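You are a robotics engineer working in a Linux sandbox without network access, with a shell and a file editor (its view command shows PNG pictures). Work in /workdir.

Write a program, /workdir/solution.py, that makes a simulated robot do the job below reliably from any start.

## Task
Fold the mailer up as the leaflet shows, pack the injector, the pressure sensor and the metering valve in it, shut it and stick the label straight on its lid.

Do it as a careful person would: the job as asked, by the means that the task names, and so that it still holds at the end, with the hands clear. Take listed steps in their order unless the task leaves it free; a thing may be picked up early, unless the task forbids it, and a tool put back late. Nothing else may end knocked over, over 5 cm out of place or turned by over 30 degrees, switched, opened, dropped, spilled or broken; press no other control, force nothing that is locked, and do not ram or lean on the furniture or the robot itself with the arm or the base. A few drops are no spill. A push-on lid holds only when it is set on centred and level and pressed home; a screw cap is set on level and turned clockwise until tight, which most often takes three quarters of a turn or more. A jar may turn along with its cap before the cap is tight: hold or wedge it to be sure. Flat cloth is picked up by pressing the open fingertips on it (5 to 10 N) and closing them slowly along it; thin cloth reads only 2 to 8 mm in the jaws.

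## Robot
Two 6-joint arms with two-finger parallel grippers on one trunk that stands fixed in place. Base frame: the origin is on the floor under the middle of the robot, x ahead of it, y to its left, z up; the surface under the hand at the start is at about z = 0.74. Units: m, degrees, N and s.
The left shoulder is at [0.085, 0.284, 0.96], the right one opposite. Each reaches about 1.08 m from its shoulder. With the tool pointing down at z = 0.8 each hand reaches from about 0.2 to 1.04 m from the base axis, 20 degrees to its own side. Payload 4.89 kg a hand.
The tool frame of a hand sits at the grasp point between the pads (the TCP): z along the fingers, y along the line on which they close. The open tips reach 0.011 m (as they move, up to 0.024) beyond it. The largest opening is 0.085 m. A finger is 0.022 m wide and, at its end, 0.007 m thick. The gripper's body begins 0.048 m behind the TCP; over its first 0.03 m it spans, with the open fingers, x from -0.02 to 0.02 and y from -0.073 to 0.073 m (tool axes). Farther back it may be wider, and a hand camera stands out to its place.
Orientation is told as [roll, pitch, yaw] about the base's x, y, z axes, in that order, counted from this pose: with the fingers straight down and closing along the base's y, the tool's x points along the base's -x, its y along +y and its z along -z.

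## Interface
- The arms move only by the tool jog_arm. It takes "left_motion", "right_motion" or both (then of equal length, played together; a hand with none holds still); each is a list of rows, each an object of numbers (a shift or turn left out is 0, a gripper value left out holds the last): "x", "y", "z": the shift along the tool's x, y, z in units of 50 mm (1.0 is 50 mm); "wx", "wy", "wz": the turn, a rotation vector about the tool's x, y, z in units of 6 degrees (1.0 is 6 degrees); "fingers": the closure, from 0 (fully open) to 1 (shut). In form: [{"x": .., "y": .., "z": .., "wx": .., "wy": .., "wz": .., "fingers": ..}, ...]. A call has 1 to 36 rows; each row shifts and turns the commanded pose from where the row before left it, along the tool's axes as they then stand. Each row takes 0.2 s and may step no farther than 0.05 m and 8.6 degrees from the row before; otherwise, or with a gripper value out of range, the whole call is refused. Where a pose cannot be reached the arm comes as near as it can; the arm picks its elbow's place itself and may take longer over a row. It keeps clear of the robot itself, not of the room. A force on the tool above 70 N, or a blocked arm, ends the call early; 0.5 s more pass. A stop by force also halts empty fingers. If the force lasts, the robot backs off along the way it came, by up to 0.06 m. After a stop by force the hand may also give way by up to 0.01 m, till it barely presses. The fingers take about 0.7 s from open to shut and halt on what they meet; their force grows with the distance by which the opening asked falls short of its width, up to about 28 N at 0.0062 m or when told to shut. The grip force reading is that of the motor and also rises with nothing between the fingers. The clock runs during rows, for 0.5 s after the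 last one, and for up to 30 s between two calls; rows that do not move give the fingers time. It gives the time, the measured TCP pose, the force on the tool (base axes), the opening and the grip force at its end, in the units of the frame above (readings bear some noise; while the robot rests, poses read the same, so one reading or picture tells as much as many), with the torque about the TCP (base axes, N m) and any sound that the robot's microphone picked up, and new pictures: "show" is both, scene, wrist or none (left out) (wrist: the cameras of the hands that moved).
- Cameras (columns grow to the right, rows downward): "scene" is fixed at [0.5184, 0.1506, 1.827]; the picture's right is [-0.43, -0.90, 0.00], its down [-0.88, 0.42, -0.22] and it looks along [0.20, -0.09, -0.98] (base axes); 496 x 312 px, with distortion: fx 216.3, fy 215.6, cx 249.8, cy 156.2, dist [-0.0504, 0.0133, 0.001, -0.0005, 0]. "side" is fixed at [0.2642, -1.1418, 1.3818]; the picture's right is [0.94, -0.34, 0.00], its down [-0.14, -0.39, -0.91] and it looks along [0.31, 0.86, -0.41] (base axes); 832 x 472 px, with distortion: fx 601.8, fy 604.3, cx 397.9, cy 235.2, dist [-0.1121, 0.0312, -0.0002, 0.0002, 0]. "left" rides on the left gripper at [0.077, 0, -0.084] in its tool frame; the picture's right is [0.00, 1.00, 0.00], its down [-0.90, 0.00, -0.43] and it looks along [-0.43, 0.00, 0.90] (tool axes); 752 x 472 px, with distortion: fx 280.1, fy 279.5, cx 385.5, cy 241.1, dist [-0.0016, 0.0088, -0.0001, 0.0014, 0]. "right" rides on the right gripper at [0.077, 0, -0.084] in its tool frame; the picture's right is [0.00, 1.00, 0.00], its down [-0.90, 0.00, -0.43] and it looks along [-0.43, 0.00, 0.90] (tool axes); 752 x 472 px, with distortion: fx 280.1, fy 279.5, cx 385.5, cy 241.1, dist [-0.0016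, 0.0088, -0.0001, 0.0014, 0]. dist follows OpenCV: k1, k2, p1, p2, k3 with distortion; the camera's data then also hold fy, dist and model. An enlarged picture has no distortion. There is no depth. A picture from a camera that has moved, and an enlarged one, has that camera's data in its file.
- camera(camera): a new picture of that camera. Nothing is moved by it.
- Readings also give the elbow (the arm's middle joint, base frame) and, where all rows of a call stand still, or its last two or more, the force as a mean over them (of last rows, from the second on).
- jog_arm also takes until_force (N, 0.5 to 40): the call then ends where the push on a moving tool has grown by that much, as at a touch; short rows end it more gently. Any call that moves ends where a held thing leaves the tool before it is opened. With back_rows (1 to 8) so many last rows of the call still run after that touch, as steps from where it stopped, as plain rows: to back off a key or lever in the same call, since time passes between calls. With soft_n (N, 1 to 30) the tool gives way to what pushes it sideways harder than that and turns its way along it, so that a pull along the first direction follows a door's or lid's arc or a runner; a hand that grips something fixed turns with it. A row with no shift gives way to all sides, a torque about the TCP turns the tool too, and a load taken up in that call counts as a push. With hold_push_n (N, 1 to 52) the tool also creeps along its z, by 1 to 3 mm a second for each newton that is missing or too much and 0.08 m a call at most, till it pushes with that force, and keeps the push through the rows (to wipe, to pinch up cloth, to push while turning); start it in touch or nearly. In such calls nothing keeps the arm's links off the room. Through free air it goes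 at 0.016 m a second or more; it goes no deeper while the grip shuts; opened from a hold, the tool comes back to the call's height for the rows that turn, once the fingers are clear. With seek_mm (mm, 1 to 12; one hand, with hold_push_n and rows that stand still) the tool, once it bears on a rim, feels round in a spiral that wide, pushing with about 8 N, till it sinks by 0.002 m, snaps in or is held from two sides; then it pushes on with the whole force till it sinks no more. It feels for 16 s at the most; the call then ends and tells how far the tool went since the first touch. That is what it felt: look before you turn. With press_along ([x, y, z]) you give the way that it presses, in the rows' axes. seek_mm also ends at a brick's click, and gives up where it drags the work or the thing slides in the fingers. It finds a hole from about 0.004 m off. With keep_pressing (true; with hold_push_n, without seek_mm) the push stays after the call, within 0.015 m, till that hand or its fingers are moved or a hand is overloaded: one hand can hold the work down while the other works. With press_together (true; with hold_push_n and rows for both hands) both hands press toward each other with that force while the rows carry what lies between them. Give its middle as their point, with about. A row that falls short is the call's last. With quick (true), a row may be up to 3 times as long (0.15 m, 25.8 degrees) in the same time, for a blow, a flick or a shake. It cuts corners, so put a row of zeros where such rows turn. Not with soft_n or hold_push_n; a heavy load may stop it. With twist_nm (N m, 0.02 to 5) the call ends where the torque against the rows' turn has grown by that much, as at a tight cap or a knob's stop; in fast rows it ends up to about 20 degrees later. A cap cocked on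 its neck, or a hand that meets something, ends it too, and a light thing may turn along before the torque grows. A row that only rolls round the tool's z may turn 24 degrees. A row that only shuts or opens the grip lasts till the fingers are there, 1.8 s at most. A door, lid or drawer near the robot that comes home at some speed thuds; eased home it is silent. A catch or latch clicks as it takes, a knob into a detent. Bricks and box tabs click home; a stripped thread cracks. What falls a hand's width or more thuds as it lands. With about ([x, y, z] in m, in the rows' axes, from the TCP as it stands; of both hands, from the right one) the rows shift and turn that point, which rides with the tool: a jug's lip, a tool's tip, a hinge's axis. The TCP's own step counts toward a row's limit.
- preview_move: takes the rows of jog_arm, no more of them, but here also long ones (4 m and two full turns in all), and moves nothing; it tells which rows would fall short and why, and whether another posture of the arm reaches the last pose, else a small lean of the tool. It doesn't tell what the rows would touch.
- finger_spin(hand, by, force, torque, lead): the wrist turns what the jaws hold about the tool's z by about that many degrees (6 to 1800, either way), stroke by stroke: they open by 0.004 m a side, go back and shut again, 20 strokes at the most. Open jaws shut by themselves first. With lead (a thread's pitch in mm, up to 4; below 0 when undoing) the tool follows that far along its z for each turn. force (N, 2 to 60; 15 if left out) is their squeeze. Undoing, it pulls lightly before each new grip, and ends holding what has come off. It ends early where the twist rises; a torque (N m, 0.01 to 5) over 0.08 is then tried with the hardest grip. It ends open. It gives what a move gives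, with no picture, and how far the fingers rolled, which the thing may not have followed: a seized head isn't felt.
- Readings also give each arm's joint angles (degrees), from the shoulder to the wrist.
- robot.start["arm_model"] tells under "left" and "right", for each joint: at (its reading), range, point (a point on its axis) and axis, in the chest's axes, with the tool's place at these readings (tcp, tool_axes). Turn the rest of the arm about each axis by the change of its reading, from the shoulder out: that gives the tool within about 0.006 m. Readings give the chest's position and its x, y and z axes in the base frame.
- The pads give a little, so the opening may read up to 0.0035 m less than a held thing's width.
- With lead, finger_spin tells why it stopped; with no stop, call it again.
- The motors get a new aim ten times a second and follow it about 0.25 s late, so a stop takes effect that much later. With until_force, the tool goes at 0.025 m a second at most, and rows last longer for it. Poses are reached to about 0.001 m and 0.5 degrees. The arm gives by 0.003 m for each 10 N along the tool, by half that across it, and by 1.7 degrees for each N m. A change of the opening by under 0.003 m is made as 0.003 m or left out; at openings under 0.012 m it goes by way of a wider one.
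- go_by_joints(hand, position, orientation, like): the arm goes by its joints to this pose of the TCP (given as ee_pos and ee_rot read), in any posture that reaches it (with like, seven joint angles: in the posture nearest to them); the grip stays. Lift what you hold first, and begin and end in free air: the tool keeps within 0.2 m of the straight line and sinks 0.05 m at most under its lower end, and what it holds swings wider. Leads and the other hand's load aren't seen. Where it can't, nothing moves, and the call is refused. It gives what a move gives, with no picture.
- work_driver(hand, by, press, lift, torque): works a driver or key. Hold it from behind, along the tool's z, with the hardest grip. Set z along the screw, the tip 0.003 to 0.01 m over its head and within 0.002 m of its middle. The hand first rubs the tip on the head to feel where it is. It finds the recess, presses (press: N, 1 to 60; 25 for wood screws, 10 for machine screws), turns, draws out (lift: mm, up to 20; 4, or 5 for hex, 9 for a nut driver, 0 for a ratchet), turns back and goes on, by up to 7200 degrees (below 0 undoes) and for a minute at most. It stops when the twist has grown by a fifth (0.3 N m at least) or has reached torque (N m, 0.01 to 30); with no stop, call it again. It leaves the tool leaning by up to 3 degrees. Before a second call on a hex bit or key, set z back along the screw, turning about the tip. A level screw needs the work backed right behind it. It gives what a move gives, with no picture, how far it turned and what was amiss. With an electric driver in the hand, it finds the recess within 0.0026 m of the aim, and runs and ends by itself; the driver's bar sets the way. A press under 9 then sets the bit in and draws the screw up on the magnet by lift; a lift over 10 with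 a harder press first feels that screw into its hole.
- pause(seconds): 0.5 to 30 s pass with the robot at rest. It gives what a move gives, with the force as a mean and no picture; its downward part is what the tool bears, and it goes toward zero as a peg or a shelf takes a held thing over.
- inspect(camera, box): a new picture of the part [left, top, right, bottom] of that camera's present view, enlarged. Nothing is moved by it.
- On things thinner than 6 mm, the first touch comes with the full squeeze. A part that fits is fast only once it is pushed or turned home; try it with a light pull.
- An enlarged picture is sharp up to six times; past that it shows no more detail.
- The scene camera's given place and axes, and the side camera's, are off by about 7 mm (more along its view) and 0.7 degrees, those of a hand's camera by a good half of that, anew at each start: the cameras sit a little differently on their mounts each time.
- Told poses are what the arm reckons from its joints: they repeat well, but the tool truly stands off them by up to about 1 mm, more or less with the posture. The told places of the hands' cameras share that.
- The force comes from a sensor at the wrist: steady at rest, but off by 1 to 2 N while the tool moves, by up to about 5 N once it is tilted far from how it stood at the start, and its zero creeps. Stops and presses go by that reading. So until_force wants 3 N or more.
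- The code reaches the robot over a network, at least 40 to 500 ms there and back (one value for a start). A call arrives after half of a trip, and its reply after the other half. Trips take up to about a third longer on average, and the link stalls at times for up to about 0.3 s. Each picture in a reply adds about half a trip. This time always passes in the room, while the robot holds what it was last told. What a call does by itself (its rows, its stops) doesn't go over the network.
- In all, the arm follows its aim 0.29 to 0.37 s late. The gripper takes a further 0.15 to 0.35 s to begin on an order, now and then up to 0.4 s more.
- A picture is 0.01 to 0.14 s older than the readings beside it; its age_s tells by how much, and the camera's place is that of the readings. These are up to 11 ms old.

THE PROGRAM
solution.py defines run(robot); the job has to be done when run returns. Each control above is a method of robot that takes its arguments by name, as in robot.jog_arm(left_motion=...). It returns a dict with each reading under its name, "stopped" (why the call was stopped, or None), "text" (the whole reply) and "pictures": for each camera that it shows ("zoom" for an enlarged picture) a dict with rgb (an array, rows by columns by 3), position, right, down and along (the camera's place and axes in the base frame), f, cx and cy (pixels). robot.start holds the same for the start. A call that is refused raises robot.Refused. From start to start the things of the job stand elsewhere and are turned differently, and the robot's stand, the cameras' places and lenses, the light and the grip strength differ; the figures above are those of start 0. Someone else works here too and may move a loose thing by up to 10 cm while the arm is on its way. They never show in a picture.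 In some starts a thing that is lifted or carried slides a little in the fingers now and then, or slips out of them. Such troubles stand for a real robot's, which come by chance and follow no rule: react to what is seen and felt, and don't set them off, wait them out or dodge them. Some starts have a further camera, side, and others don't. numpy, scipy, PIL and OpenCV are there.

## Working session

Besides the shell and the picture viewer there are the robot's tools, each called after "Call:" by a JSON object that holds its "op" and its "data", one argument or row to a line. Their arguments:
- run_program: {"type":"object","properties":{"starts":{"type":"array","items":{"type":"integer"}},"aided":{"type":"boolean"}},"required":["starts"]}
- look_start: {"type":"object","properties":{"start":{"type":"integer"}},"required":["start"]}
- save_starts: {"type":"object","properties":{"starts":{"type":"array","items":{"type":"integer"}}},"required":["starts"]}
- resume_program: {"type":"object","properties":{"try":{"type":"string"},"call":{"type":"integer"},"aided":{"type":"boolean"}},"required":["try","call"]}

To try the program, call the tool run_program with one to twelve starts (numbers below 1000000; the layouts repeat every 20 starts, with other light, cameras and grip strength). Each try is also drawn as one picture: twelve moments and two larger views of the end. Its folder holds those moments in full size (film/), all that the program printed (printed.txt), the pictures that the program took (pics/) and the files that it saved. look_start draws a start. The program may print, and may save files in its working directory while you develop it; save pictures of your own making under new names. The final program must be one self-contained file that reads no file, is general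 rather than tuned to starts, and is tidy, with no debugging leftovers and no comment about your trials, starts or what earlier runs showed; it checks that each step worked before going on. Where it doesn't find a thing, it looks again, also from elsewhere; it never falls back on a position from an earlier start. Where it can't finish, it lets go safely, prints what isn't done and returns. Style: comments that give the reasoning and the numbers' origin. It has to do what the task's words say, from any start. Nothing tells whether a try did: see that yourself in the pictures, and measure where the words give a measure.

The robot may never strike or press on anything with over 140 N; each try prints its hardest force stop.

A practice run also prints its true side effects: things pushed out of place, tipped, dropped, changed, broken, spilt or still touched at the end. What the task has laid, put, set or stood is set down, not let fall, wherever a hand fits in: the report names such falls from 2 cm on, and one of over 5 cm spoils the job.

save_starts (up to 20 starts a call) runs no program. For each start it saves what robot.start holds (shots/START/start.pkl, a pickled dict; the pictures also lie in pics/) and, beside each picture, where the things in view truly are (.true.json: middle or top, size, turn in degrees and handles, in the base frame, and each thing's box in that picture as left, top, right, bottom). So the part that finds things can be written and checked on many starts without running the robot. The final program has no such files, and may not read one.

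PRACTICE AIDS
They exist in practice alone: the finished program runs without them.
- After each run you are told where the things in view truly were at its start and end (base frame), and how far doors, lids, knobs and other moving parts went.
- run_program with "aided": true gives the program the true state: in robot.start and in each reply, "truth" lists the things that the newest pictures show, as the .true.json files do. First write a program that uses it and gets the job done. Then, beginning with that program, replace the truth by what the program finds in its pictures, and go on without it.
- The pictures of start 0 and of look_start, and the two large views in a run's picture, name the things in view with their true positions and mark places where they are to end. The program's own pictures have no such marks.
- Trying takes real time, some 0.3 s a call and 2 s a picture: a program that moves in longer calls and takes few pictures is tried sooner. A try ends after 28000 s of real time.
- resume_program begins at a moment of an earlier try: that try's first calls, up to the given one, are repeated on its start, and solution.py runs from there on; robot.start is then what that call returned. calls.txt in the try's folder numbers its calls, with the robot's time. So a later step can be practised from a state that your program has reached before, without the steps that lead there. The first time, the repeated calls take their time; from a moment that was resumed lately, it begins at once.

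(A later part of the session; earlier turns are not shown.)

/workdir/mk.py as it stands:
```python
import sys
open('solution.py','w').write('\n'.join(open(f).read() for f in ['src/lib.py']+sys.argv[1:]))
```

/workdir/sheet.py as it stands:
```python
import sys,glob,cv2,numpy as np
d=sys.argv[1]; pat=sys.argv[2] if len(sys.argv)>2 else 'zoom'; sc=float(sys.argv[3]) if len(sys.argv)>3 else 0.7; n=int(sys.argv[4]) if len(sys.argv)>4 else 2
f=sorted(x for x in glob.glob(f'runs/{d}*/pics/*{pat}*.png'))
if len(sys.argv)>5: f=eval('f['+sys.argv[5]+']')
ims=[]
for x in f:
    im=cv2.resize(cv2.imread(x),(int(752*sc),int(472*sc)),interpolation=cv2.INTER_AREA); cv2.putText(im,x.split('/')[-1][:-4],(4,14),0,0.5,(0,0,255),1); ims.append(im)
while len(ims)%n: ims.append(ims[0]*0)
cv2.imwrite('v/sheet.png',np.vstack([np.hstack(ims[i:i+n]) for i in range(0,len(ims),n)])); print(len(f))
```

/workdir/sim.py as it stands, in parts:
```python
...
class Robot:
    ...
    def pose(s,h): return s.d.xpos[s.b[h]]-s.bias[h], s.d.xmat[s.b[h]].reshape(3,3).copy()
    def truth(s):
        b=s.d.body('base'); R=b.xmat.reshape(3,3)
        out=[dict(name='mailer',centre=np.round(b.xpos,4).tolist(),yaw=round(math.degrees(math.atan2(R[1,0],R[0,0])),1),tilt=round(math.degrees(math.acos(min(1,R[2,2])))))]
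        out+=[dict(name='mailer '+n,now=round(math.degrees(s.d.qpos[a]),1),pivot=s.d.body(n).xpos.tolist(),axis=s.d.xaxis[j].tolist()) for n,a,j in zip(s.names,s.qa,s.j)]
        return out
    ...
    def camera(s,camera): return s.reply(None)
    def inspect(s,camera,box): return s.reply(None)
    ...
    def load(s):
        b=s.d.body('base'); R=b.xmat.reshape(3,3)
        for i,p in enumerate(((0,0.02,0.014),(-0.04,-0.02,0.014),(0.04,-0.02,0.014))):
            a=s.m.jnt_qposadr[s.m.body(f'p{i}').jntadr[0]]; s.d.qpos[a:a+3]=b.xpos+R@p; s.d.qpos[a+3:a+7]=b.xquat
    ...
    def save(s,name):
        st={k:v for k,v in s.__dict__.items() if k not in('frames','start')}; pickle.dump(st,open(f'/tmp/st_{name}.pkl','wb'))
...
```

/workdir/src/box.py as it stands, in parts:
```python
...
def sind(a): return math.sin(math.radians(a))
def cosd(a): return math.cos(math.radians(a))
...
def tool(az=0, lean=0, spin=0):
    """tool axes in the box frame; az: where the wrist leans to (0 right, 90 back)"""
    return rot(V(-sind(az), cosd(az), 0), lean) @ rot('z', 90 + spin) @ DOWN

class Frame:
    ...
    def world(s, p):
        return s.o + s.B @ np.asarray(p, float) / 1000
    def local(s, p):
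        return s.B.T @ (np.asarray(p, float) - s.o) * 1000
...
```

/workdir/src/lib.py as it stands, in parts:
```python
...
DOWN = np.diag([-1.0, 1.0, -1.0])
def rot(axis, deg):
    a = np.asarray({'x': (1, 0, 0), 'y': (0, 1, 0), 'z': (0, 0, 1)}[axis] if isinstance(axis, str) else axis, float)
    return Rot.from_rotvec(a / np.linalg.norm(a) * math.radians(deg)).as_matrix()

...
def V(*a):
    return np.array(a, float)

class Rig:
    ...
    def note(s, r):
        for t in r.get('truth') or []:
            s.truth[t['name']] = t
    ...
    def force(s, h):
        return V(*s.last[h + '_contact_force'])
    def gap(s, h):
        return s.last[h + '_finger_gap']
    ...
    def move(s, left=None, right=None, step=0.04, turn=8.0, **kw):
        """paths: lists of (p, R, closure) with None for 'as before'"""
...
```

```bash
cd /workdir && cat src/walls.py src/roll.py
```

```text
HAND = {1: 'right', -1: 'left'}
def long_wall(side, angle, r, u):
    """point on the outer face of a long wall (side +1 back, -1 front) and that face's normal"""
    d, n = V(0, side * cosd(angle), sind(angle)), V(0, side * sind(angle), -cosd(angle))
    return V(u, side * 49.2, 1.45) + r * d + 1.45 * n, n

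def sided(s, az, lean, spin=0):
    return tool(az if s > 0 else 180 - az, lean, s * spin)

def park(b, s):
    return b.at((s * 170, -40, 190), sided(s, 0, 15))

def back_wall(g, b, edge):
    TR, TL, TB = tool(-90, 40), tool(180, 52), tool(160, 50, 4)
    tilt = 12
    def over(a, up=0):
        n = V(0, -sind(a), cosd(a))
        return b.at(V(-20, edge, 0) + (edge + 78) * V(0, -cosd(a), -sind(a)) + (2.9 + up) * n, TR, on=n)
    def scoop(u, z):
        return b.at((u, 211, z), TL, 85, on=UP, finger=-UP)
    g.move(right=[over(0, 110), over(0, 10)], left=[scoop(-115, 110), scoop(-115, 3)])
    g.move(right=[over(0)] + [over(a) for a in range(3, tilt + 1, 3)]); dbg(g, 'tilt', pic=0)
    g.move(left=[scoop(-72, 3)])
    TH = tool(-90, 58)
    g.move(right=[over(a) for a in range(tilt - 3, -1, -3)] + [over(0, 20), b.at((-20, 0, 25), TH, on=UP), b.at((-20, 0, 8), TH, on=UP)]); dbg(g, 'rest', pic=0)
    g.move(right=[b.at((-20, 0, -4), TH, on=UP)], step=0.004); dbg(g, 'held', pic=2)
    def lift(a, r=163, T=TL):
        p, n = long_wall(1, a, r, -72)
        return b.at(p + n * 16 * cosd(a), T, 85, on=n, finger=-UP)
    def push(a, r, u=-70, T=TB):
        p, n = long_wall(1, a, r, u)
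        return b.at(p, T, on=n)
    g.move(left=[lift(a) for a in (15, 30, 45, 60, 75)] + [lift(90, 163, TB)]); dbg(g, '90', pic=0)
    g.move(left=[lift(92, 95, TB), (None, None, SHUT)]); dbg(g, 'shut', pic=0)
    g.move(left=[push(94, 42)] + [push(a, 42) for a in (105, 120, 130, 140, 146)]); dbg(g, '146', pic=2)
    g.move(left=[push(a, 42) for a in (130, 110, 90, 72)] + [push(66, 42), push(66, 55, -175), b.at((-175, -10, 110), sided(-1, 0, 35))])
    g.move(right=[b.at((-20, 0, 15), TH, on=UP), b.at((20, -130, 70), tool(-90, 50))]); dbg(g, 'off', pic=0)

def hold(g, b, s, u, v=18, lean=10, force=40):
    T, h = tool(-90, lean), HAND[s]
    g.move(**{h: [b.at((s * u, v, 110), T, 85, on=UP), b.at((s * u, v, 8), T, 85, on=UP)]})
    g.move(**{h: [b.at((s * u, v, -4), T, 85, on=UP)]}, step=0.004)
    g.move(**{h: [()] * 5}, hold_push_n=force, press_along=(g.cmd[h][1].T @ -UP).tolist(), keep_pressing=True)

def unhold(g, b, s):
    h = HAND[s]
    g.sync(h)
    p, R = g.cmd[h]
    g.move(**{h: [(p + V(0, 0, 0.025),), ()]}, step=0.01)
    g.sync(h)
    g.move(**{h: [(p + V(0, 0, 0.11),), park(b, s)]})

def drag(g, b, to):
    T = tool()
    W = lambda f, s, z: (f.at((s * 185, 25, z), T)[0], DOWN, 1)
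    g.move(left=[W(b, -1, 120), W(b, -1, 8)], right=[W(b, 1, 120), W(b, 1, 8)])
    g.move(left=[W(b, -1, -3)], right=[W(b, 1, -3)], step=0.003)
    n = max(2, int(np.linalg.norm(to.o - b.o) / 0.006), int(abs(to.yaw - b.yaw) / 2))
    fs = [Frame(b.o + (to.o - b.o) * k, b.yaw + (to.yaw - b.yaw) * k) for k in np.linspace(0, 1, n + 1)[1:]]
    g.move(left=[W(f, -1, -3) for f in fs], right=[W(f, 1, -3) for f in fs]); dbg(g, 'dragged', pic=0)
    g.move(left=[W(to, -1, 10), W(to, -1, 120)], right=[W(to, 1, 10), W(to, 1, 120)])

def front_wall(g, b):
    hold(g, b, -1, 60)
    def push(a, lean, r=40):
        p, n = long_wall(-1, a, r, 20)
        return b.at(p, tool(-90, lean), on=n)
    T = tool(-90, 55)
    g.move(right=[b.at((20, -135, -25), T), b.at((20, -86, -25), T)] + [push(a, 55) for a in (0, 20, 40, 60, 80)] +
           [push(100, 45), push(120, 35), push(135, 30, 42), push(146, 30, 44)]); dbg(g, 'front')
    g.move(right=[push(a, 30, 42) for a in (125, 100, 75)] + [b.at((20, -95, 70), tool(-90, 30))]); dbg(g, 'front off', pic=0)

def ear_point(s, side, wall, fold, rho=30, h=16):
    hinge, n = long_wall(side, wall, h, s * 100.2)
    e, m = V(s, 0, 0) * cosd(fold) - n * sind(fold), V(s, 0, 0) * sind(fold) + n * cosd(fold)
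    return hinge - 1.45 * n + rho * e + 1.45 * m, m

def ears(g, b, s):
    h = HAND[s]
    def at(side, wall, fold, az, lean, off=0):
        p, m = ear_point(s, side, wall, fold, rho=32, h=14)
        return b.at(p + m * off, sided(s, az, lean), on=m)
    T = sided(s, -70, 28)
    g.move(**{h: [b.at((s * 135, -105, 90), T), b.at((s * 134, -80, 15), T)] +
              [at(-1, *w) for w in ((78, 10, -70, 28), (78, 40, -45, 30), (76, 70, -20, 30), (74, 100, 0, 28), (71, 130, 10, 18), (67, 155, 20, 8), (62, 175, 0, 0))]}); dbg(g, 'front ear', 60 * s + 180, 50, at=(s * 90, 0, 30), span=0.3)
    g.move(**{h: [at(-1, 76, 150, 0, 0, 8), b.at((s * 70, -15, 75), tool())]})
    T0 = sided(s, 10, 48)
    g.move(**{h: [b.at((s * 170, 0, 75), T0), b.at((s * 170, 88, 40), T0), b.at((s * 132, 84, 16), T0)] +
              [at(1, *w) for w in ((76, 10, 10, 48), (76, 40, 5, 46), (74, 70, -10, 40), (72, 100, -30, 30), (69, 130, -50, 20), (65, 155, -70, 15), (60, 175, -70, 15))]}); dbg(g, 'back ear', 60 * s, 50, at=(s * 90, 0, 30), span=0.3)
    g.move(**{h: [at(1, 74, 150, -70, 15, 8), b.at((s * 70, 10, 85), sided(s, -70, 15))]}); dbg(g, 'ears done', pic=2)


def press(g, h, force, rows=5, **kw):
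    g.move(**{h: [()] * rows}, hold_push_n=force, press_along=(g.cmd[h][1].T @ -UP).tolist(), **kw)

def brace(g, b, s, force=30):
    h = HAND[s]
    def at(a, down):
        lean = min(10, max(0, (a - 69) * 0.45))
        v, z = 49.2 + 42.8 * cosd(a) - 31 * sind(a), 1.45 + 42.8 * sind(a) + 31 * cosd(a)
        return b.at((s * 100.2, 0.4 * lean, z - down), tool(-90, lean, 90 * s), 2 * (v - PAD_Y))
    g.move(**{h: [at(56, -60), at(56, -6)]})
    g.move(**{h: [at(56, 13)]}, step=0.004); dbg(g, 'on ears', pic=0)
    g.move(**{h: [at(a, 13) for a in (62, 68, 74, 80, 86, 91, 96)] + [()] * 4}); dbg(g, 'closed', pic=0)
    g.move(**{h: [at(93, 12), (), ()]})
    dbg(g, 'braced', 60, 20, pic=1, at=(s * 100, 0, 50), span=0.3)

def flap_point(s, outer, bend, rho, v=0):
    """point on the outside face of the inner end wall, and that face's normal"""
    d = lambda a: V(s * cosd(a), 0, sind(a))
    n = -d(outer + bend + 90)
    return V(s * 103.6, v, 1.45) + 53.1 * d(outer) + 6.6 * d(outer + bend / 2) + rho * d(outer + bend) + 1.45 * n, n

def on_flap(b, s, outer, bend, rho, v, az, lean, off=0):
    p, n = flap_point(s, outer, bend, rho, v)
    return b.at(p + off * n, sided(s, az, lean), on=n)

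def raise_flap(g, b, s, edge):
    h = HAND[s]
    view = dict(az=10 * s, el=15, at=(s * 100, 0, 50), span=0.3)
    T = sided(s, -90, 58)
    u = s * 192
    edge = (edge - b.world((u, 0, 0))[0]) * 1000 / b.B[0, 1]
    g.move(**{h: [b.at((u, -120, 110), T), b.at((u, -100, -20), T), b.at((u, edge - 12, -20), T), b.at((u, edge - 12, 0), T), b.at((u - s * 2, edge - 14, 20), T)] +
              [on_flap(b, s, *w) for w in ((35, 0, 30, -26, -80, 58), (50, 0, 30, -28, -60, 56), (65, 0, 32, -26, -40, 50), (80, 0, 36, -14, -20, 42), (97, 10, 38, 0, 0, 32), (104, 25, 38, 0, 0, 25))]}); dbg(g, 'raised', **view)
    g.move(**{h: [on_flap(b, s, *w) for w in ((90, 10, 38, 0, 0, 35), (70, 0, 38, 0, 0, 48), (50, 0, 42, 0, 0, 55, 5))] + [park(b, s)]}); dbg(g, 'rest', **view)

def tip(g, b, h):
    p, R = g.pose(h)
    return b.local(p + R[:, 2] * 0.0237)

def flat(s, lean, spin=None):
    return rot('x', 14) @ sided(s, 0, lean, -90 * s if spin is None else spin)

def roll_over(g, b, s):
    h = HAND[s]
    def at(outer, bend, rho, lean):
        p, n = flap_point(s, outer, bend, rho, -2)
        return b.at(p, flat(s, lean), on=n)
    g.move(**{h: [b.at((s * 228, -20, 140), flat(s, 30)), b.at((s * 222, -2, 36), flat(s, 42))] +
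              [at(*w) for w in ((32, 4, 36, 42), (45, 6, 34, 44), (60, 3, 34, 44), (75, 6, 38, 42), (90, 12, 42, 36), (92, 45, 44, 28))]}); dbg(g, 'up', pic=1)
    g.move(**{h: [at(91, 70, 43, 18), at(91, 90, 41, 8)]}); dbg(g, 'bent', pic=0)
    g.move(**{h: [at(91, 110, 38, 2), at(90, 135, 34, 0)]}); dbg(g, 'down', pic=1)

def latch(g, b, s, ease=False):
    h = HAND[s]
    home = lambda u, z, lean=0, dv=0: b.at((s * (u - PAD_X), dv - 2, z), flat(s, lean))
    push = lambda: -s * g.force(h) @ b.B[:, 0]
    here = lambda: (s * tip(g, b, h)[0] + PAD_X, tip(g, b, h)[2])
    g.move(**{h: [home(69, 24, -3), home(69, 12, -7), home(84, 13, -7)]}, step=0.005); dbg(g, f'foot {tip(g, b, h).round(1)}', pic=0)
    u = 84
    for k in range(8):
        was = here()[0]
        u += 6.5 if u < 95 else 2.5
        g.move(**{h: [home(u, min(here()[1] + 1.5, 17), -7)]}, step=0.004); dbg(g, f'foot {tip(g, b, h).round(1)}', pic=0)
        if push() > 11 and here()[0] > 94 and here()[0] - was < 1: break
    if ease:
        press(g, HAND[-s], 14, rows=8, keep_pressing=True); dbg(g, 'eased', pic=0)
    u, z = here()
    g.move(**{h: [home(u + 4, z, -7), home(u + 4, z - 13, -7), ()]}, step=0.003); dbg(g, f'drag {tip(g, b, h).round(1)}', pic=0)
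    u, z = here()
    g.move(**{h: [home(u - 7, z + 2, -7), home(u - 14, z + 6), home(u - 14, 70)]}); dbg(g, 'off', pic=0)

def press_top(g, b, s):
    h = HAND[s]
    at = lambda z: b.at((s * 98, 0.12 * max(0, 56 - z), z), flat(s, 0), on=UP)
    g.move(**{h: [at(68), at(56), at(38)]}, step=0.008); dbg(g, 'top', pic=0)
    g.move(**{h: [at(56), at(75)]})

def pin(g, b, s, force=40):
    h = HAND[s]
    at = lambda z: b.at((s * 72, 4, z), flat(s, 0, 90), on=UP)
    g.move(**{h: [(g.cmd[h][0] + V(0, 0, 0.04),), b.at((s * 95, -30, 120), tool(-90, 20)), at(100), at(10)]})
    g.move(**{h: [at(-4)]}, step=0.004)
    press(g, h, force, keep_pressing=True); dbg(g, 'pinned', pic=1)

def unbrace(g, b, s):
    h = HAND[s]
    g.sync(h); p, R = g.cmd[h]
    g.move(**{h: [(p + V(0, 0, 0.045),), ()]}, step=0.006)
    g.sync(h)
    g.move(**{h: [(p + V(0, 0, 0.12), None, SHUT)]}); dbg(g, 'free', pic=0)

def slide(g, s, by):
    h = HAND[s]
    p, R = g.cmd[h]
    g.move(**{h: [(p + by,)]}, step=0.006, hold_push_n=40, press_along=(R.T @ -UP).tolist())
```

```bash
cd /workdir && cat src/lid.py src/pack.py src/label.py src/r8.py src/r7.py src/r6.py
```

```text
HINGE = V(0, 49.2, 54.05)
def along(a): return V(0, -sind(a), cosd(a))
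def crease(lid): return HINGE + 94.2 * along(lid)

def tuck(g, b, s):
    h = HAND[s]
    def at(lid, fold, gap=7, out=0):
        T = rot('x', lid + fold) @ sided(s, 0, 20, 90)
        return b.at(crease(lid) + V(s * 25, 0, 0) + (20 + out) * along(lid + fold), T, gap)
    g.move(**{h: [b.at((s * 110, -20, 215), sided(s, 0, 20, 90), 40), at(0, 0, 40, 50), at(0, 0, 40), at(0, 0), (), ()]}); dbg(g, 'on tuck', 90 * s, 10, at=(0, 50, 110))
    g.move(**{h: [at(-50 * k, 138 * k) for k in np.linspace(0, 1, 13)[1:]]}); dbg(g, 'tuck', 90 * s, 10, at=(0, 50, 110))
    g.move(**{h: [at(-58, 128), at(-66, 115), at(-74, 100)]}); dbg(g, 'lid back', 90 * s, 10, at=(0, 50, 110))
    g.move(**{h: [at(-62, 90), at(-48, 80), at(-36, 72, 24), at(-34, 68, 24, 50)]}); dbg(g, 'tuck off', 90 * s, 10, at=(0, 50, 110), pic=2)

def wing(g, b, s):
    h = HAND[s]
    view = dict(az=0, el=60, at=(s * 90, 50, 100), span=0.3)
    root = HINGE + V(s * 91.5, 0, 52)
    def turned(a, gap=6, out=0):
        return b.at(root + (20 + out) * V(s * cosd(a), -sind(a), 0), sided(s, -a, 55, 90 - a), gap)
    def astride(u, front, back):
        return b.at(root + V(s * u, -(front + back) / 2, -3), sided(s, 0, 55, 90), front - back)
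    g.move(**{h: [b.at((s * 185, 30, 190), sided(s, 0, 40, 90), 40), turned(0, 40, 45), turned(0, 40), turned(0), (), ()]}); dbg(g, 'on wing', **view)
    g.move(**{h: [turned(a) for a in range(8, 121, 8)]}); dbg(g, 'wing 120', **view)
    g.move(**{h: [turned(105), turned(90), turned(75, 12), turned(62, 24), turned(62, 24, 42)]}); dbg(g, 'wing rest', **view)
    g.move(**{h: [astride(55, 26, -16), astride(20, 26, -16), astride(2, 25, -16), astride(-5, 23, -4), astride(-32, 21, -3)]}); dbg(g, 'wing 140', **view)
    g.move(**{h: [astride(-30, 5, -2), (), (), ()]}); dbg(g, 'wing 175', pic=0)
    g.move(**{h: [astride(-30, 24, -8), astride(-5, 26, -12), astride(20, 26, -12), astride(70, 26, -12)]}); dbg(g, 'wing off', **view, pic=2)

def steady(g, b, s, force=25):
    h = HAND[s]
    at = lambda z: b.at((s * 104, 0, z), sided(s, 0, 20, 90))
    g.move(**{h: [b.at((s * 150, -10, 170), sided(s, 0, 20, 90)), b.at((s * 115, 0, 85), sided(s, 0, 20, 90)), at(62)]})
    g.move(**{h: [at(51)]}, step=0.004)
    press(g, h, force, keep_pressing=True); dbg(g, 'steady', pic=0)

def shut(g, b, s):
    h = HAND[s]
    view = dict(az=90 * s, el=5, at=(0, 0, 100), span=0.35)
    def on_lid(lid, d=20): return crease(lid) - d * along(max(lid, 0)) + 1.45 * along(lid - 90)
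    def behind(tip, lean, gap):
        """the inner edge of the back fingertip at a point"""
        return b.at(tip + V(-s * 5, 0, 1.5) + along(lean + 90) * gap / 2, rot('x', lean) @ sided(s, 0, 8, 90), gap)
    def vee(lid, fold):
        span = on_lid(lid) - crease(lid) - 27 * along(lid + fold) - 1.45 * along(lid + fold - 90)
        return behind(on_lid(lid), math.degrees(math.atan2(span[2], span[1])), np.linalg.norm(span))
    g.move(**{h: [b.at((s * 40, 70, 225), sided(s, 0, 8, 90), 80), behind(on_lid(-45, -60), 0, 80), behind(on_lid(-45, 0), 0, 80)] +
              [behind(on_lid(a, d), 0, 80) for a, d in ((-30, 12), (-15, 12), (0, 12), (15, 16), (30, 20), (42, 20), (50, 20))]}); dbg(g, 'lid 50', **view)
    g.move(**{h: [behind(on_lid(50), -8, 80), behind(on_lid(50), -8, 43), (), vee(50, 70), vee(50, 85)]}); dbg(g, 'vee', **view)
    g.move(**{h: [vee(50, 100), vee(52, 112), vee(56, 120), ()]}); dbg(g, 'vee 56', **view)
    g.move(**{h: [vee(62, 119), vee(67, 116), vee(70, 113)]}); dbg(g, 'vee 70', **view)
    g.move(**{h: [behind(on_lid(72), 14, 46), behind(on_lid(80), 6, 55), behind(on_lid(87), 6, 55), behind(on_lid(94), 6, 55)]}); dbg(g, 'down', **view)
    g.move(**{h: [behind(on_lid(90) + 50 * UP, 8, 55)]}); dbg(g, 'let go', **view, pic=2)

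def press_lid(g, b, s):
    h = HAND[s]
    at = lambda z: b.at((0, -34, z), sided(s, 0, 0, 90))
    g.move(**{h: [at(100), at(66)]})
    for z in (56, 52, 48):
        g.move(**{h: [at(z)]}, step=0.004); dbg(g, f'press {tip(g, b, h).round(1)}', pic=0)
    g.move(**{h: [at(60), at(110), park(b, s)]})

def wrap(a): return (a + 180) % 360 - 180

# grip point from the part's middle (along it toward its plug, across it), height of its axis, width there; place in the box, lean
PARTS = {'metering valve': ((3, 0), 11, 22, (43, 21), 17),
         'pressure sensor': ((-2, 0), 12, 23, (-48, 22), 17),
         'injector': ((-10, -7.5), 11, 19, (4, -6), -2)}

def pack(g, b, name, xy, yaw):
    (du, dv), axis, width, (u, v), lean = PARTS[name]
    f = Frame(xy, yaw)
    turn = wrap(2 * yaw) / 2
    flip = round(wrap(yaw - turn))
    T = rot('z', turn - yaw) @ DOWN
    at = lambda z, gap: f.at((du, dv, z), T, gap)
    g.move(left=[at(110, 55), at(axis - 6, 55)[:2]][:1] + [at(40, 55), at(axis - 5, 55)])
    g.move(left=[at(axis - 6, width)[:2] + (SHUT,), (), (), ()], step=0.004); dbg(g, 'gripped', pic=0)
    g.move(left=[at(75, width)[:2], (), (), ()]); dbg(g, 'lifted', pic=0)
    print(g.last['left_contact_force'], g.last['left_ft_torque'])
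    last = wrap(b.yaw + 180 - flip)
    T = rot('x', lean) @ rot('z', last - b.yaw) @ DOWN
    put = lambda z, gap=width: b.at(V(u, v, 2.9 + axis) + (z - 6) * along(lean), T, gap)
    p0, p1 = g.cmd['left'][0], b.at((-130, -12, 75), tool(), width)[0]
    g.move(left=[(p0 + (p1 - p0) * k, rot('z', turn + (last - turn) * k) @ DOWN) for k in (0.33, 0.67, 1)] + [put(70)[:2], put(14)[:2]]); dbg(g, 'over', pic=0)
    g.move(left=[put(-3)[:2]], step=0.003, until_force=3.5); dbg(g, f'down {b.local(g.pose("left")[0] + g.pose("left")[1][:, 2] * reach_of_tips(width) / 1000).round(1)}', pic=0)
    g.move(left=[(None, None, 1 - (width + 6) / 85), ()]); dbg(g, 'open', pic=0)
    g.move(left=[put(75)[:2]], step=0.015)
    g.sync('left')
    g.move(left=[b.at((-130, -20, 130), T)[:2], (b.at((-200, -20, 130), T)[0], DOWN)], show='scene'); dbg(g, 'packed', pic=0)
    for n in PARTS: print('    ', n, truth_frame(g).local(g.truth[n]['centre']).round(), round(wrap(g.truth[n]['yaw'] - truth_frame(g).yaw)), g.truth[n]['tilt'])

def zoom_at(g, cam, P, span, pic=None):
    c = pic or g.robot.camera(camera=cam)['pictures'][cam]
    p = V(*P) - V(*c['position']); z = p @ c['along']
    x, y, w = c['f'] * (p @ c['right']) / z + c['cx'], c['f'] * (p @ c['down']) / z + c['cy'], span / z * c['f'] / 2
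    r = g.robot.inspect(camera=cam, box=[int(x - w), int(y - w * 0.63), int(x + w), int(y + w * 0.63)]); g.note(r)
def lab(g, tag, b):
    t = g.truth['label']
    print(f"   [{tag}] label {b.local(t['centre']).round()} yaw {t['yaw'] - b.yaw} tilt {t['tilt']} z {t['foot_top_z']} size {t['size']}  RF {g.last['right_contact_force']} g {g.gap('right')} LF {g.last['left_contact_force']}")

PITCH = 30
def take_label(g, f):
    T = tool(-90, 90 - PITCH, 90)
    at = lambda v, z, gap: f.at((0, v, z), T, gap)
    see = lambda tag: (zoom_at(g, 'left', f.world((0, -20, 0)), 0.2), lab(g, tag, f))
    g.move(right=[f.at((0, -90, 110), tool(-90, 30, 90), 30), at(-60, 25, 30), at(-19, 0, 30)]); see('at')
    g.move(right=[at(-19, 0, 0), (), (), ()]); see('pinched')
    g.move(right=[at(-24, 4, 0), at(-34, 14, 0)], step=0.003); see('pull')
    g.move(right=[at(-55, 35, 0)], step=0.005); see('pull2')
    g.move(right=[at(-80, 70, 0), (), ()], step=0.01); see('free')
def run(robot):
    g = Rig(robot)
    g.note(robot.camera(camera='scene'))
    t = g.truth['label']
    f = Frame(t['centre'], t['yaw'], 0.816)
    R = rot('z', -90) @ tool(180, 42, -90)
    cam = f.world((0, -20, 0)) - R @ V(-0.43, 0, 0.9) * 0.33
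    g.move(left=[(V(0.7, 0.1, 1.0), DOWN), (cam - R @ V(0.077, 0, -0.084), R, 0)], right=[(V(0.55, -0.33, 1.0), DOWN)])
    take_label(g, f)
def run(robot):
    if 'SIM' in globals(): robot.load()
    g = Rig(robot)
    g.note(robot.camera(camera='scene'))
    steady(g, truth_frame(g), -1)
    shut(g, truth_frame(g), 1)
    press_lid(g, truth_frame(g), 1)
    unhold(g, truth_frame(g), -1)
    g.robot.pause(seconds=3)
    g.move(left=[()], show='both'); dbg(g, 'end', pic=2)
def run(robot):
    if 'SIM' in globals(): robot.preset({'front wall':(130,90),'back wall':(146,90),'ear':(172,90),'outer wall':(104,90),'wall top':(97,90),'inner wall':(110,90), 'wing':(172,92)})
    g = Rig(robot)
    g.note(robot.camera(camera='scene'))
    if 'SIM' in globals(): pin(g, truth_frame(g), -1)
    tuck(g, truth_frame(g), 1)
    g.move(right=[park(truth_frame(g), 1)])
    unhold(g, truth_frame(g), -1)
    dbg(g, 'end', pic=2)
    save(g, 'lid')
    if 'SIM' in globals(): return
    g.note(robot.camera(camera='scene'))
    for n in PARTS:
        pack(g, truth_frame(g), n, g.truth[n]['centre'], g.truth[n]['yaw'])
```

```bash
cd /workdir
cat runs/040_start14/printed.txt; ls runs/040_start14/pics runs/040_start14/film; python3 - <<'EOF'
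import json
d=json.load(open('/workdir/shots/14/pics/000_scene.true.json')) if False else None
import glob
f=sorted(glob.glob('/workdir/shots/14/**/*.true.json',recursive=True))
print(f)
d=json.load(open(f[0]))
for t in d['things']:
    if 'mailer' not in t['name'] or t['name']=='mailer': print(t)
print([k for k in d])
EOF
```

```text
   [at] label [0. 0. 0.] yaw 0.0 tilt 0 z [0.815, 0.816] size [0.09, 0.06, 0.0]  RF [-0.1, 0.7, 1.4] g 0.0301 LF [0.4, -1.9, 1.1]
   [pinched] label [0. 0. 4.] yaw 0.0 tilt 0 z [0.815, 0.825] size [0.09, 0.06, 0.0]  RF [2.9, -1.1, 8.8] g 0.0007 LF [0.4, -2.0, 1.2]
   [pull] label [ -0. -17.   8.] yaw 1.0 tilt 2 z [0.818, 0.831] size [0.09, 0.06, 0.0]  RF [2.4, -0.4, -10.7] g 0.0007 LF [0.3, -1.8, 1.4]
   [pull2] label [ -0. -36.  26.] yaw 2.0 tilt 13 z [0.832, 0.852] size [0.09, 0.06, 0.0]  RF [3.4, -0.5, -11.9] g 0.0013 LF [0.3, -1.8, 1.2]
   [free] label [ -3. -65.  50.] yaw 3.0 tilt 29 z [0.846, 0.886] size [0.09, 0.06, 0.0]  RF [2.3, 2.6, -10.7] g 0.0016 LF [0.3, -1.6, 1.0]
runs/040_start14/film:
00_373s.png
01_373s.png
02_394s.png
03_394s.png
04_417s.png
05_417s.png
06_422s.png
07_422s.png
08_422s.png
09_422s.png
10_443s.png
11_443s.png

runs/040_start14/pics:
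238_left.json
238_left.png
238_scene.json
238_scene.png
239_scene.json
239_scene.png
242_left.json
242_left.png
243_zoom.json
243_zoom.png
245_left.json
245_left.png
246_zoom.json
246_zoom.png
248_left.json
248_left.png
249_zoom.json
249_zoom.png
251_left.json
251_left.png
252_zoom.json
252_zoom.png
254_left.json
254_left.png
255_zoom.json
255_zoom.png
['/workdir/shots/14/pics/000_left.true.json', '/workdir/shots/14/pics/000_right.true.json', '/workdir/shots/14/pics/000_scene.true.json', '/workdir/shots/14/pics/000_side.true.json']
{'name': 'mailer', 'centre': [0.715, -0.007, 0.741], 'size': [0.206, 0.098, 0.003], 'yaw': -85.0, 'tilt': 0, 'foot_top_z': [0.74, 0.743], 'box': [100, 158, 260, 231]}
{'name': 'injector', 'centre': [0.649, 0.325, 0.75], 'size': [0.15, 0.037, 0.025], 'yaw': -84.0, 'tilt': 12, 'foot_top_z': [0.731, 0.768], 'box': [350, 137, 460, 170]}
{'name': 'pressure sensor', 'centre': [0.802, 0.307, 0.752], 'size': [0.062, 0.023, 0.026], 'yaw': -74.0, 'tilt': 8, 'foot_top_z': [0.735, 0.77], 'box': [371, 244, 411, 262]}
{'name': 'metering valve', 'centre': [0.89, 0.216, 0.751], 'size': [0.07, 0.042, 0.022], 'yaw': -115.0, 'tilt': 0, 'foot_top_z': [0.74, 0.762], 'box': [317, 282, 358, 310]}
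{'name': 'label', 'centre': [0.722, -0.403, 0.816], 'size': [0.09, 0.06, 0.0], 'yaw': -114.0, 'tilt': 0, 'foot_top_z': [0.815, 0.816]}
{'name': 'label feeder', 'centre': [0.77, -0.424, 0.777], 'size': [0.12, 0.118, 0.075], 'yaw': -114.0, 'tilt': 0, 'foot_top_z': [0.74, 0.815]}
['time_s', 'things']
```

View /workdir/v/sheet.png

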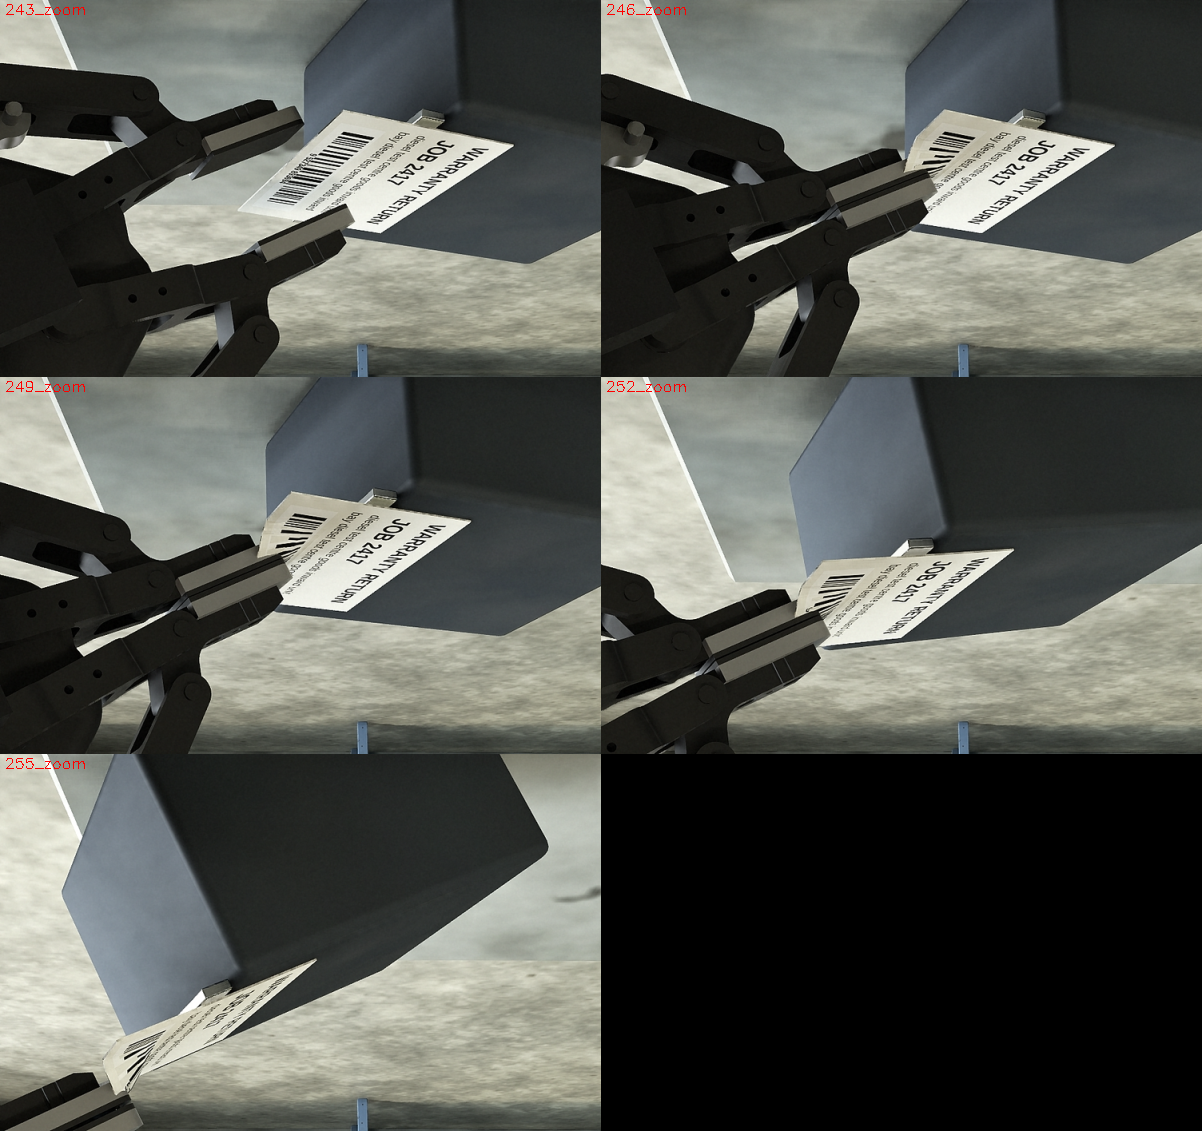

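```bash
cd /workdir && python3 - <<'EOF'
from PIL import Image
ims=[Image.open(f'runs/040_start14/pics/{n}_zoom.png') for n in (243,246,252,255)]
print(ims[0].size)
W,H=ims[0].size
boxes=[(0.38,0.2,0.9,0.72),(0.42,0.2,0.94,0.72),(0.25,0.35,0.77,0.87),(0.08,0.48,0.6,1.0)]
out=Image.new('RGB',(1600,1004))
for i,(im,b) in enumerate(zip(ims,boxes)):
    c=im.crop((int(b[0]*W),int(b[1]*H),int(b[2]*W),int(b[3]*H))).resize((800,502),Image.LANCZOS).rotate(180)
    out.paste(c,((i%2)*800,(i//2)*502))
out.save('v/lab_close.png')
EOF
```

```text
(752, 472)
```

View /workdir/v/lab_close.png

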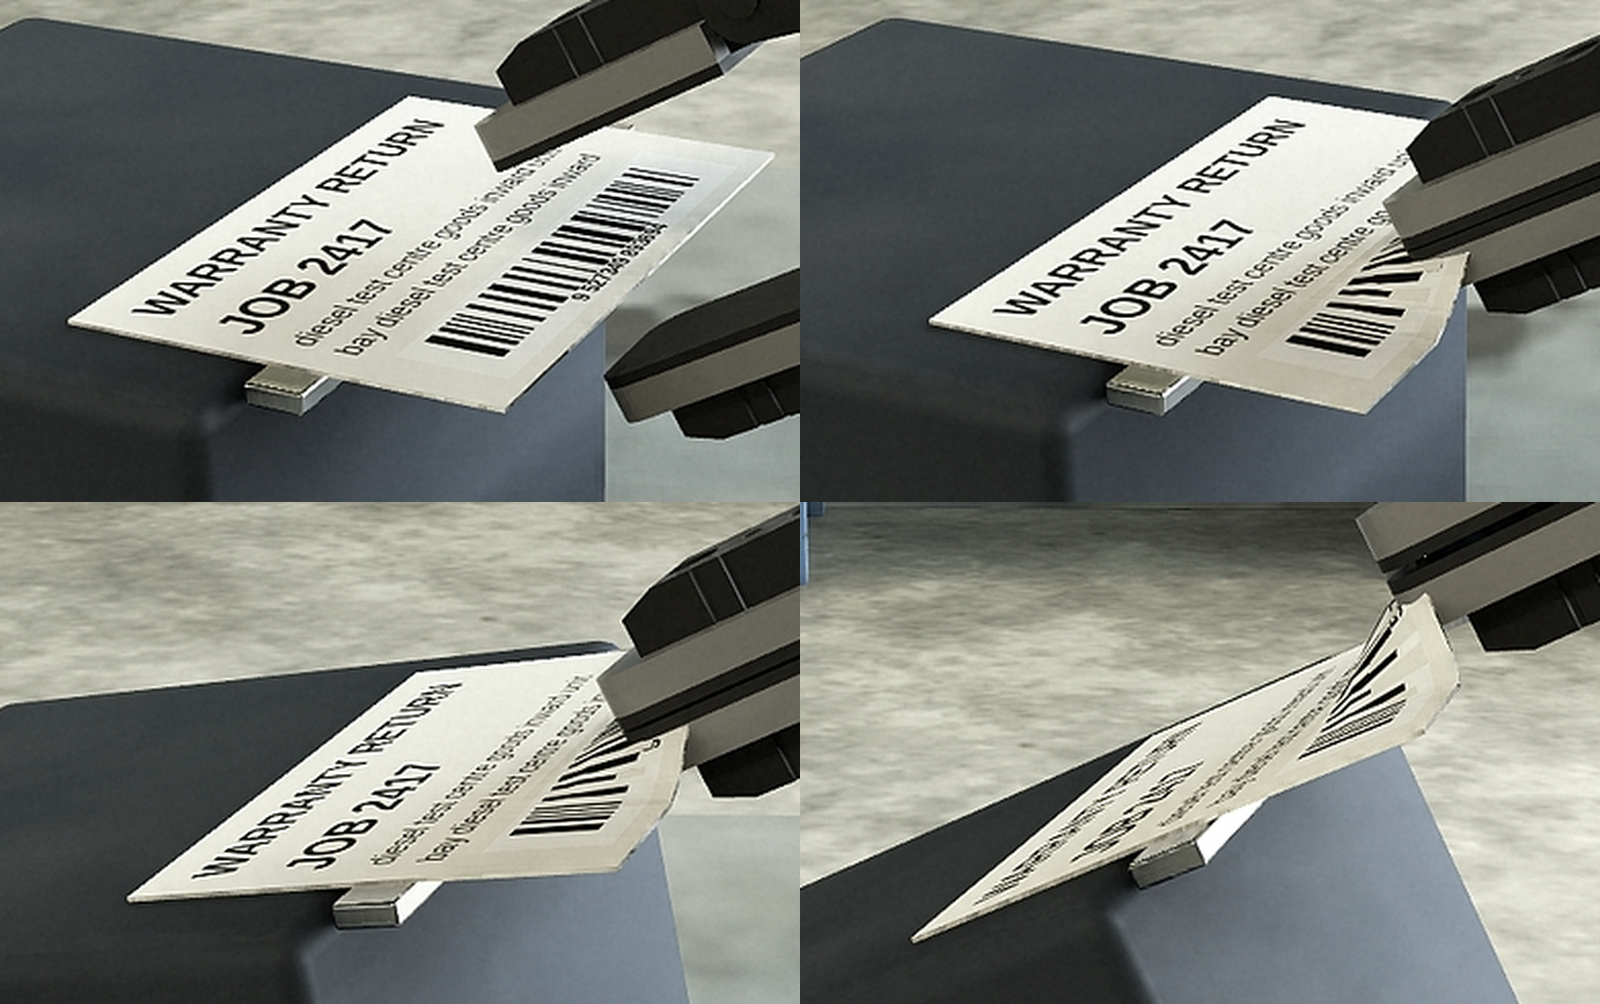

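```bash
cd /workdir && cat > src/label.py <<'EOF'

def zoom_at(g, cam, P, span, pic=None):
    c = pic or g.robot.camera(camera=cam)['pictures'][cam]
    p = V(*P) - V(*c['position']); z = p @ c['along']
    x, y, w = c['f'] * (p @ c['right']) / z + c['cx'], c['f'] * (p @ c['down']) / z + c['cy'], span / z * c['f'] / 2
    r = g.robot.inspect(camera=cam, box=[int(x - w), int(y - w * 0.63), int(x + w), int(y + w * 0.63)]); g.note(r)
    return c
def lab(g, tag, b):
    t, d = g.truth['label'], g.truth['label feeder']
    print(f"   [{tag}] label {b.local(t['centre']).round()} yaw {t['yaw'] - b.yaw} tilt {t['tilt']} z {t['foot_top_z']} feeder {b.local(d['centre']).round()} t{d['tilt']} RF {(b.B.T @ g.force('right')).round(1)} g {g.gap('right')} LF {g.last['left_contact_force']}")
EOF
cat > src/r8.py <<'EOF'
def run(robot):
    g = Rig(robot)
    g.note(robot.camera(camera='scene'))
    t = g.truth['label']
    f = Frame(t['centre'], t['yaw'], 0.816)
    R = rot('z', -90) @ tool(180, 55, -90)
    cam = f.world((0, -5, 5)) - R @ V(-0.43, 0, 0.9) * 0.30
    g.move(left=[(V(0.7, 0.1, 1.0), DOWN), (cam - R @ V(0.077, 0, -0.084), R, 0)], right=[(V(0.55, -0.33, 1.0), DOWN)])
    pic = robot.camera(camera='left')['pictures']['left']
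    at = lambda v, z, pitch, gap=0: f.at((0, v, z), tool(-90, 90 - pitch, 90), gap)
    see = lambda tag: (zoom_at(g, 'left', f.world((0, 0, 10)), 0.15, pic), lab(g, tag, f))
    F = lambda tag: print(tag, (f.B.T @ g.force('right')).round(1), f.local(g.pose('right')[0] + g.pose('right')[1][:, 2] * 0.0237).round(1), g.gap('right'))
    g.move(right=[f.at((0, -90, 110), tool(-90, 30, 90), 30), at(-60, 30, 30, 30), at(-13, 5, 30, 30)]); F('at')
    g.move(right=[at(-13, 5, 30, 0), (), (), ()]); see('pinched')
    for a in (40, 50, 60, 70, 80):
        g.move(right=[at(-14 * cosd(a), 14 * sind(a), a), ()], step=0.003); F(f'turn {a}')
    see('upright')
    for s in range(3, 46, 3):
        g.move(right=[at(-2.5 + s, 14 + s, 80), ()], step=0.003); F(f'peel {s}')
        if s % 12 == 0: see(f'peel {s}')
    g.move(right=[at(40, 100, 80), ()], step=0.005); see('free')
EOF
python3 mk.py src/box.py src/walls.py src/roll.py src/lid.py src/label.py src/r8.py
```

```text
(no output)
```

Call:
{"op": "resume_program", "data": {
  "try": "039_start14",
  "call": 183,
  "aided": true
}}

```text
start 14: the program ran to its end; ended at 469 s after 32 calls; force stops 0; side effects: none; picture: runs/041_start14/film.png
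truly, at the start (base frame, m): mailer middle [0.715, -0.007, 0.741], turned -85.0 degrees; injector middle [0.649, 0.325, 0.75], turned -84.0 degrees; mailer inside top [0.719, -0.007, 0.743], turned -85.0 degrees; pressure sensor middle [0.802, 0.307, 0.752], turned -74.0 degrees; metering valve middle [0.89, 0.216, 0.751], turned -115.0 degrees; label middle [0.722, -0.403, 0.816], turned -114.0 degrees; mailer right front ear middle [0.651, -0.134, 0.741], turned to -0.0 degrees (shut 90.0, open 0.0); mailer right inner wall middle [0.73, -0.195, 0.741], turned to 0.0 degrees (shut 90.0, open 0.0); mailer right wall top middle [0.728, -0.167, 0.741], turned to 0.0 degrees (shut 90.0, open 0.0); mailer right outer wall middle [0.725, -0.137, 0.741], turned to -0.0 degrees (shut 90.0, open 0.0); mailer front wall middle [0.64, -0.013, 0.741], turned to 0.0 degrees (shut 90.0, open 0.0); mailer right back ear middle [0.798, -0.122, 0.741], turned to 0.0 degrees (shut 90.0, open 0.0); label feeder middle [0.77, -0.424, 0.777], turned -114.0 degrees; mailer left inner wall middle [0.7, 0.181, 0.741], turned to 0.0 degrees (shut 90.0, open 0.0); mailer left wall top middle [0.702, 0.152, 0.741], turned to -0.0 degrees (shut 90.0, open 0.0); mailer left outer wall middle [0.704, 0.122, 0.741], turned to -0.0 degrees (shut 90.0, open 0.0)
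truly, at the end (base frame, m): injector middle [0.649, 0.325, 0.75], turned -84.0 degrees; pressure sensor middle [0.802, 0.307, 0.752], turned -74.0 degrees; metering valve middle [0.858, 0.141, 0.758], turned -99.0 degrees; label middle [0.766, -0.423, 0.893], turned -114.0 degrees; label feeder middle [0.769, -0.424, 0.825], turned -114.0 degrees; mailer right wall top middle [0.643, -0.132, 0.794], turned to 93.9 degrees (shut 90.0, open 0.0); mailer right outer wall middle [0.642, -0.136, 0.768], turned to 89.5 degrees (shut 90.0, open 0.0); mailer right lid wing middle [0.644, -0.123, 0.773], turned to 92.8 degrees (shut 90.0, open 0.0); mailer right inner wall middle [0.643, -0.129, 0.768], turned to 85.3 degrees (shut 90.0, open 0.0); mailer back wall middle [0.698, -0.036, 0.768], turned to 91.2 degrees (shut 90.0, open 0.0); mailer lid middle [0.65, -0.032, 0.792], turned to 91.5 degrees (shut 90.0, open 0.0); mailer tuck flap middle [0.603, -0.029, 0.767], turned to 88.0 degrees (shut 90.0, open 0.0); mailer front wall middle [0.6, -0.029, 0.768], turned to 89.2 degrees (shut 90.0, open 0.0); mailer left wall top middle [0.656, 0.068, 0.794], turned to 93.5 degrees (shut 90.0, open 0.0); mailer left outer wall middle [0.657, 0.071, 0.768], turned to 89.5 degrees (shut 90.0, open 0.0)
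truly, parts that move: mailer right front ear turns from 90 (shut) to 0 (open) degrees: -0 at the start, -0 to -0 on the way, -0 at the end; mailer right inner wall turns from 90 (shut) to 0 (open) degrees: 0 at the start, 0 to 85.3 on the way, 85.3 at the end; mailer right wall top turns from 90 (shut) to 0 (open) degrees: 0 at the start, 0 to 93.9 on the way, 93.9 at the end; mailer right outer wall turns from 90 (shut) to 0 (open) degrees: -0 at the start, -0 to 89.5 on the way, 89.5 at the end; mailer front wall turns from 90 (shut) to 0 (open) degrees: 0 at the start, 0 to 89.2 on the way, 89.2 at the end; mailer right back ear turns from 90 (shut) to 0 (open) degrees: 0 at the start, 0 to 0 on the way, 0 at the end; mailer left inner wall turns from 90 (shut) to 0 (open) degrees: 0 at the start, 0 to 85.7 on the way, 85.7 at the end; mailer left wall top turns from 90 (shut) to 0 (open) degrees: -0 at the start, -0 to 93.5 on the way, 93.5 at the end
at [-1.  -0.7  1.6] [ -0.5 -12.9   5.6] 0.0301
   [pinched] label [0. 0. 5.] yaw 0.0 tilt 0 z [0.815, 0.826] feeder [ -0.  52. -39.] t0 RF [-1.2 -3.4  0.9] g 0.0004 LF [0.4, -1.3, 1.6]
turn 40 [-0.7 -2.9 -7.2] [  0.  -12.3   6.2] 0.0004
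turn 50 [-0.7 -4.5 -7.1] [  0.  -10.5   7.9] 0.0004
turn 60 [ 0.2 -7.3 -4.7] [-0.  -9.2 10.5] 0.0004
turn 70 [-0.5 -9.  -3.7] [-0.1 -8.2 12.1] 0.0007
turn 80 [  1.  -12.6  -2.1] [-0.5 -6.2 13.8] 0.0004
   [upright] label [ 0.  4. 15.] yaw 0.0 tilt 3 z [0.82, 0.842] feeder [ -0.  55. -35.] t3 RF [  1.  -12.6  -2.1] g 0.0004 LF [0.4, -1.8, 1.6]
peel 3 [  0.8 -12.9  -0.9] [-0.6 -3.6 16.9] 0.0004
peel 6 [  0.2 -12.3  -0.7] [-0.3 -0.5 20.3] 0.0004
peel 9 [  0.4 -12.6   0.2] [-0.6  2.5 23.3] 0.0004
peel 12 [  0.5 -10.9  -0.6] [-0.7  6.4 26.5] 0.0004
   [peel 12] label [ 0. 17. 28.] yaw 0.0 tilt 11 z [0.83, 0.858] feeder [ -1.  61. -28.] t11 RF [  0.5 -10.9  -0.6] g 0.0004 LF [0.1, -1.5, 1.6]
peel 15 [  0.4 -10.   -1.1] [-0.7  9.2 28.8] 0.0004
peel 18 [-0.7 -8.5 -1.1] [-0.5 12.6 32.1] 0.0004
peel 21 [ 0.5 -8.1 -1.3] [-0.6 16.1 35.1] 0.0004
peel 24 [-0.2 -7.3 -1.3] [-0.5 18.7 37.7] 0.0004
   [peel 24] label [-1. 28. 37.] yaw 0.0 tilt 18 z [0.837, 0.869] feeder [ -1.  68. -22.] t18 RF [-0.2 -7.3 -1.3] g 0.0004 LF [0.3, -1.7, 1.4]
peel 27 [ 0.2 -6.8 -2. ] [-0.3 22.  40.8] 0.0004
peel 30 [ 0.6 -6.7 -2. ] [-0.4 25.4 43.9] 0.0004
peel 33 [ 0.5 -6.5 -2.3] [-0.1 28.  46.4] 0.0004
peel 36 [-0.1 -6.4 -2.1] [-0.1 31.4 49.8] 0.0004
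   [peel 36] label [-1. 41. 45.] yaw 0.0 tilt 24 z [0.842, 0.879] feeder [ -1.  74. -17.] t24 RF [-0.1 -6.4 -2.1] g 0.0004 LF [0.4, -1.5, 1.3]
peel 39 [ 0.1 -5.6 -2.7] [-0.1 34.2 52.2] 0.0004
peel 42 [-0.1 -5.3 -2.1] [-0.2 37.1 55.2] 0.0004
peel 45 [-0.1 -4.3 -2.3] [-0.2 40.  58.2] 0.0004
   [free] label [-0. 45. 75.] yaw 0.0 tilt 56 z [0.865, 0.918] feeder [ 0. 44.  9.] t56 RF [ -0.4  -3.2 -21.4] g 0.0007 LF [0.0, -1.1, 1.5]
```

```bash
cd /workdir && python3 sheet.py 041 zoom 0.9 2 && python3 -c "
from PIL import Image
im=Image.open('/workdir/v/sheet.png').rotate(180); im.save('/workdir/v/sheet.png')"
```

```text
6
```

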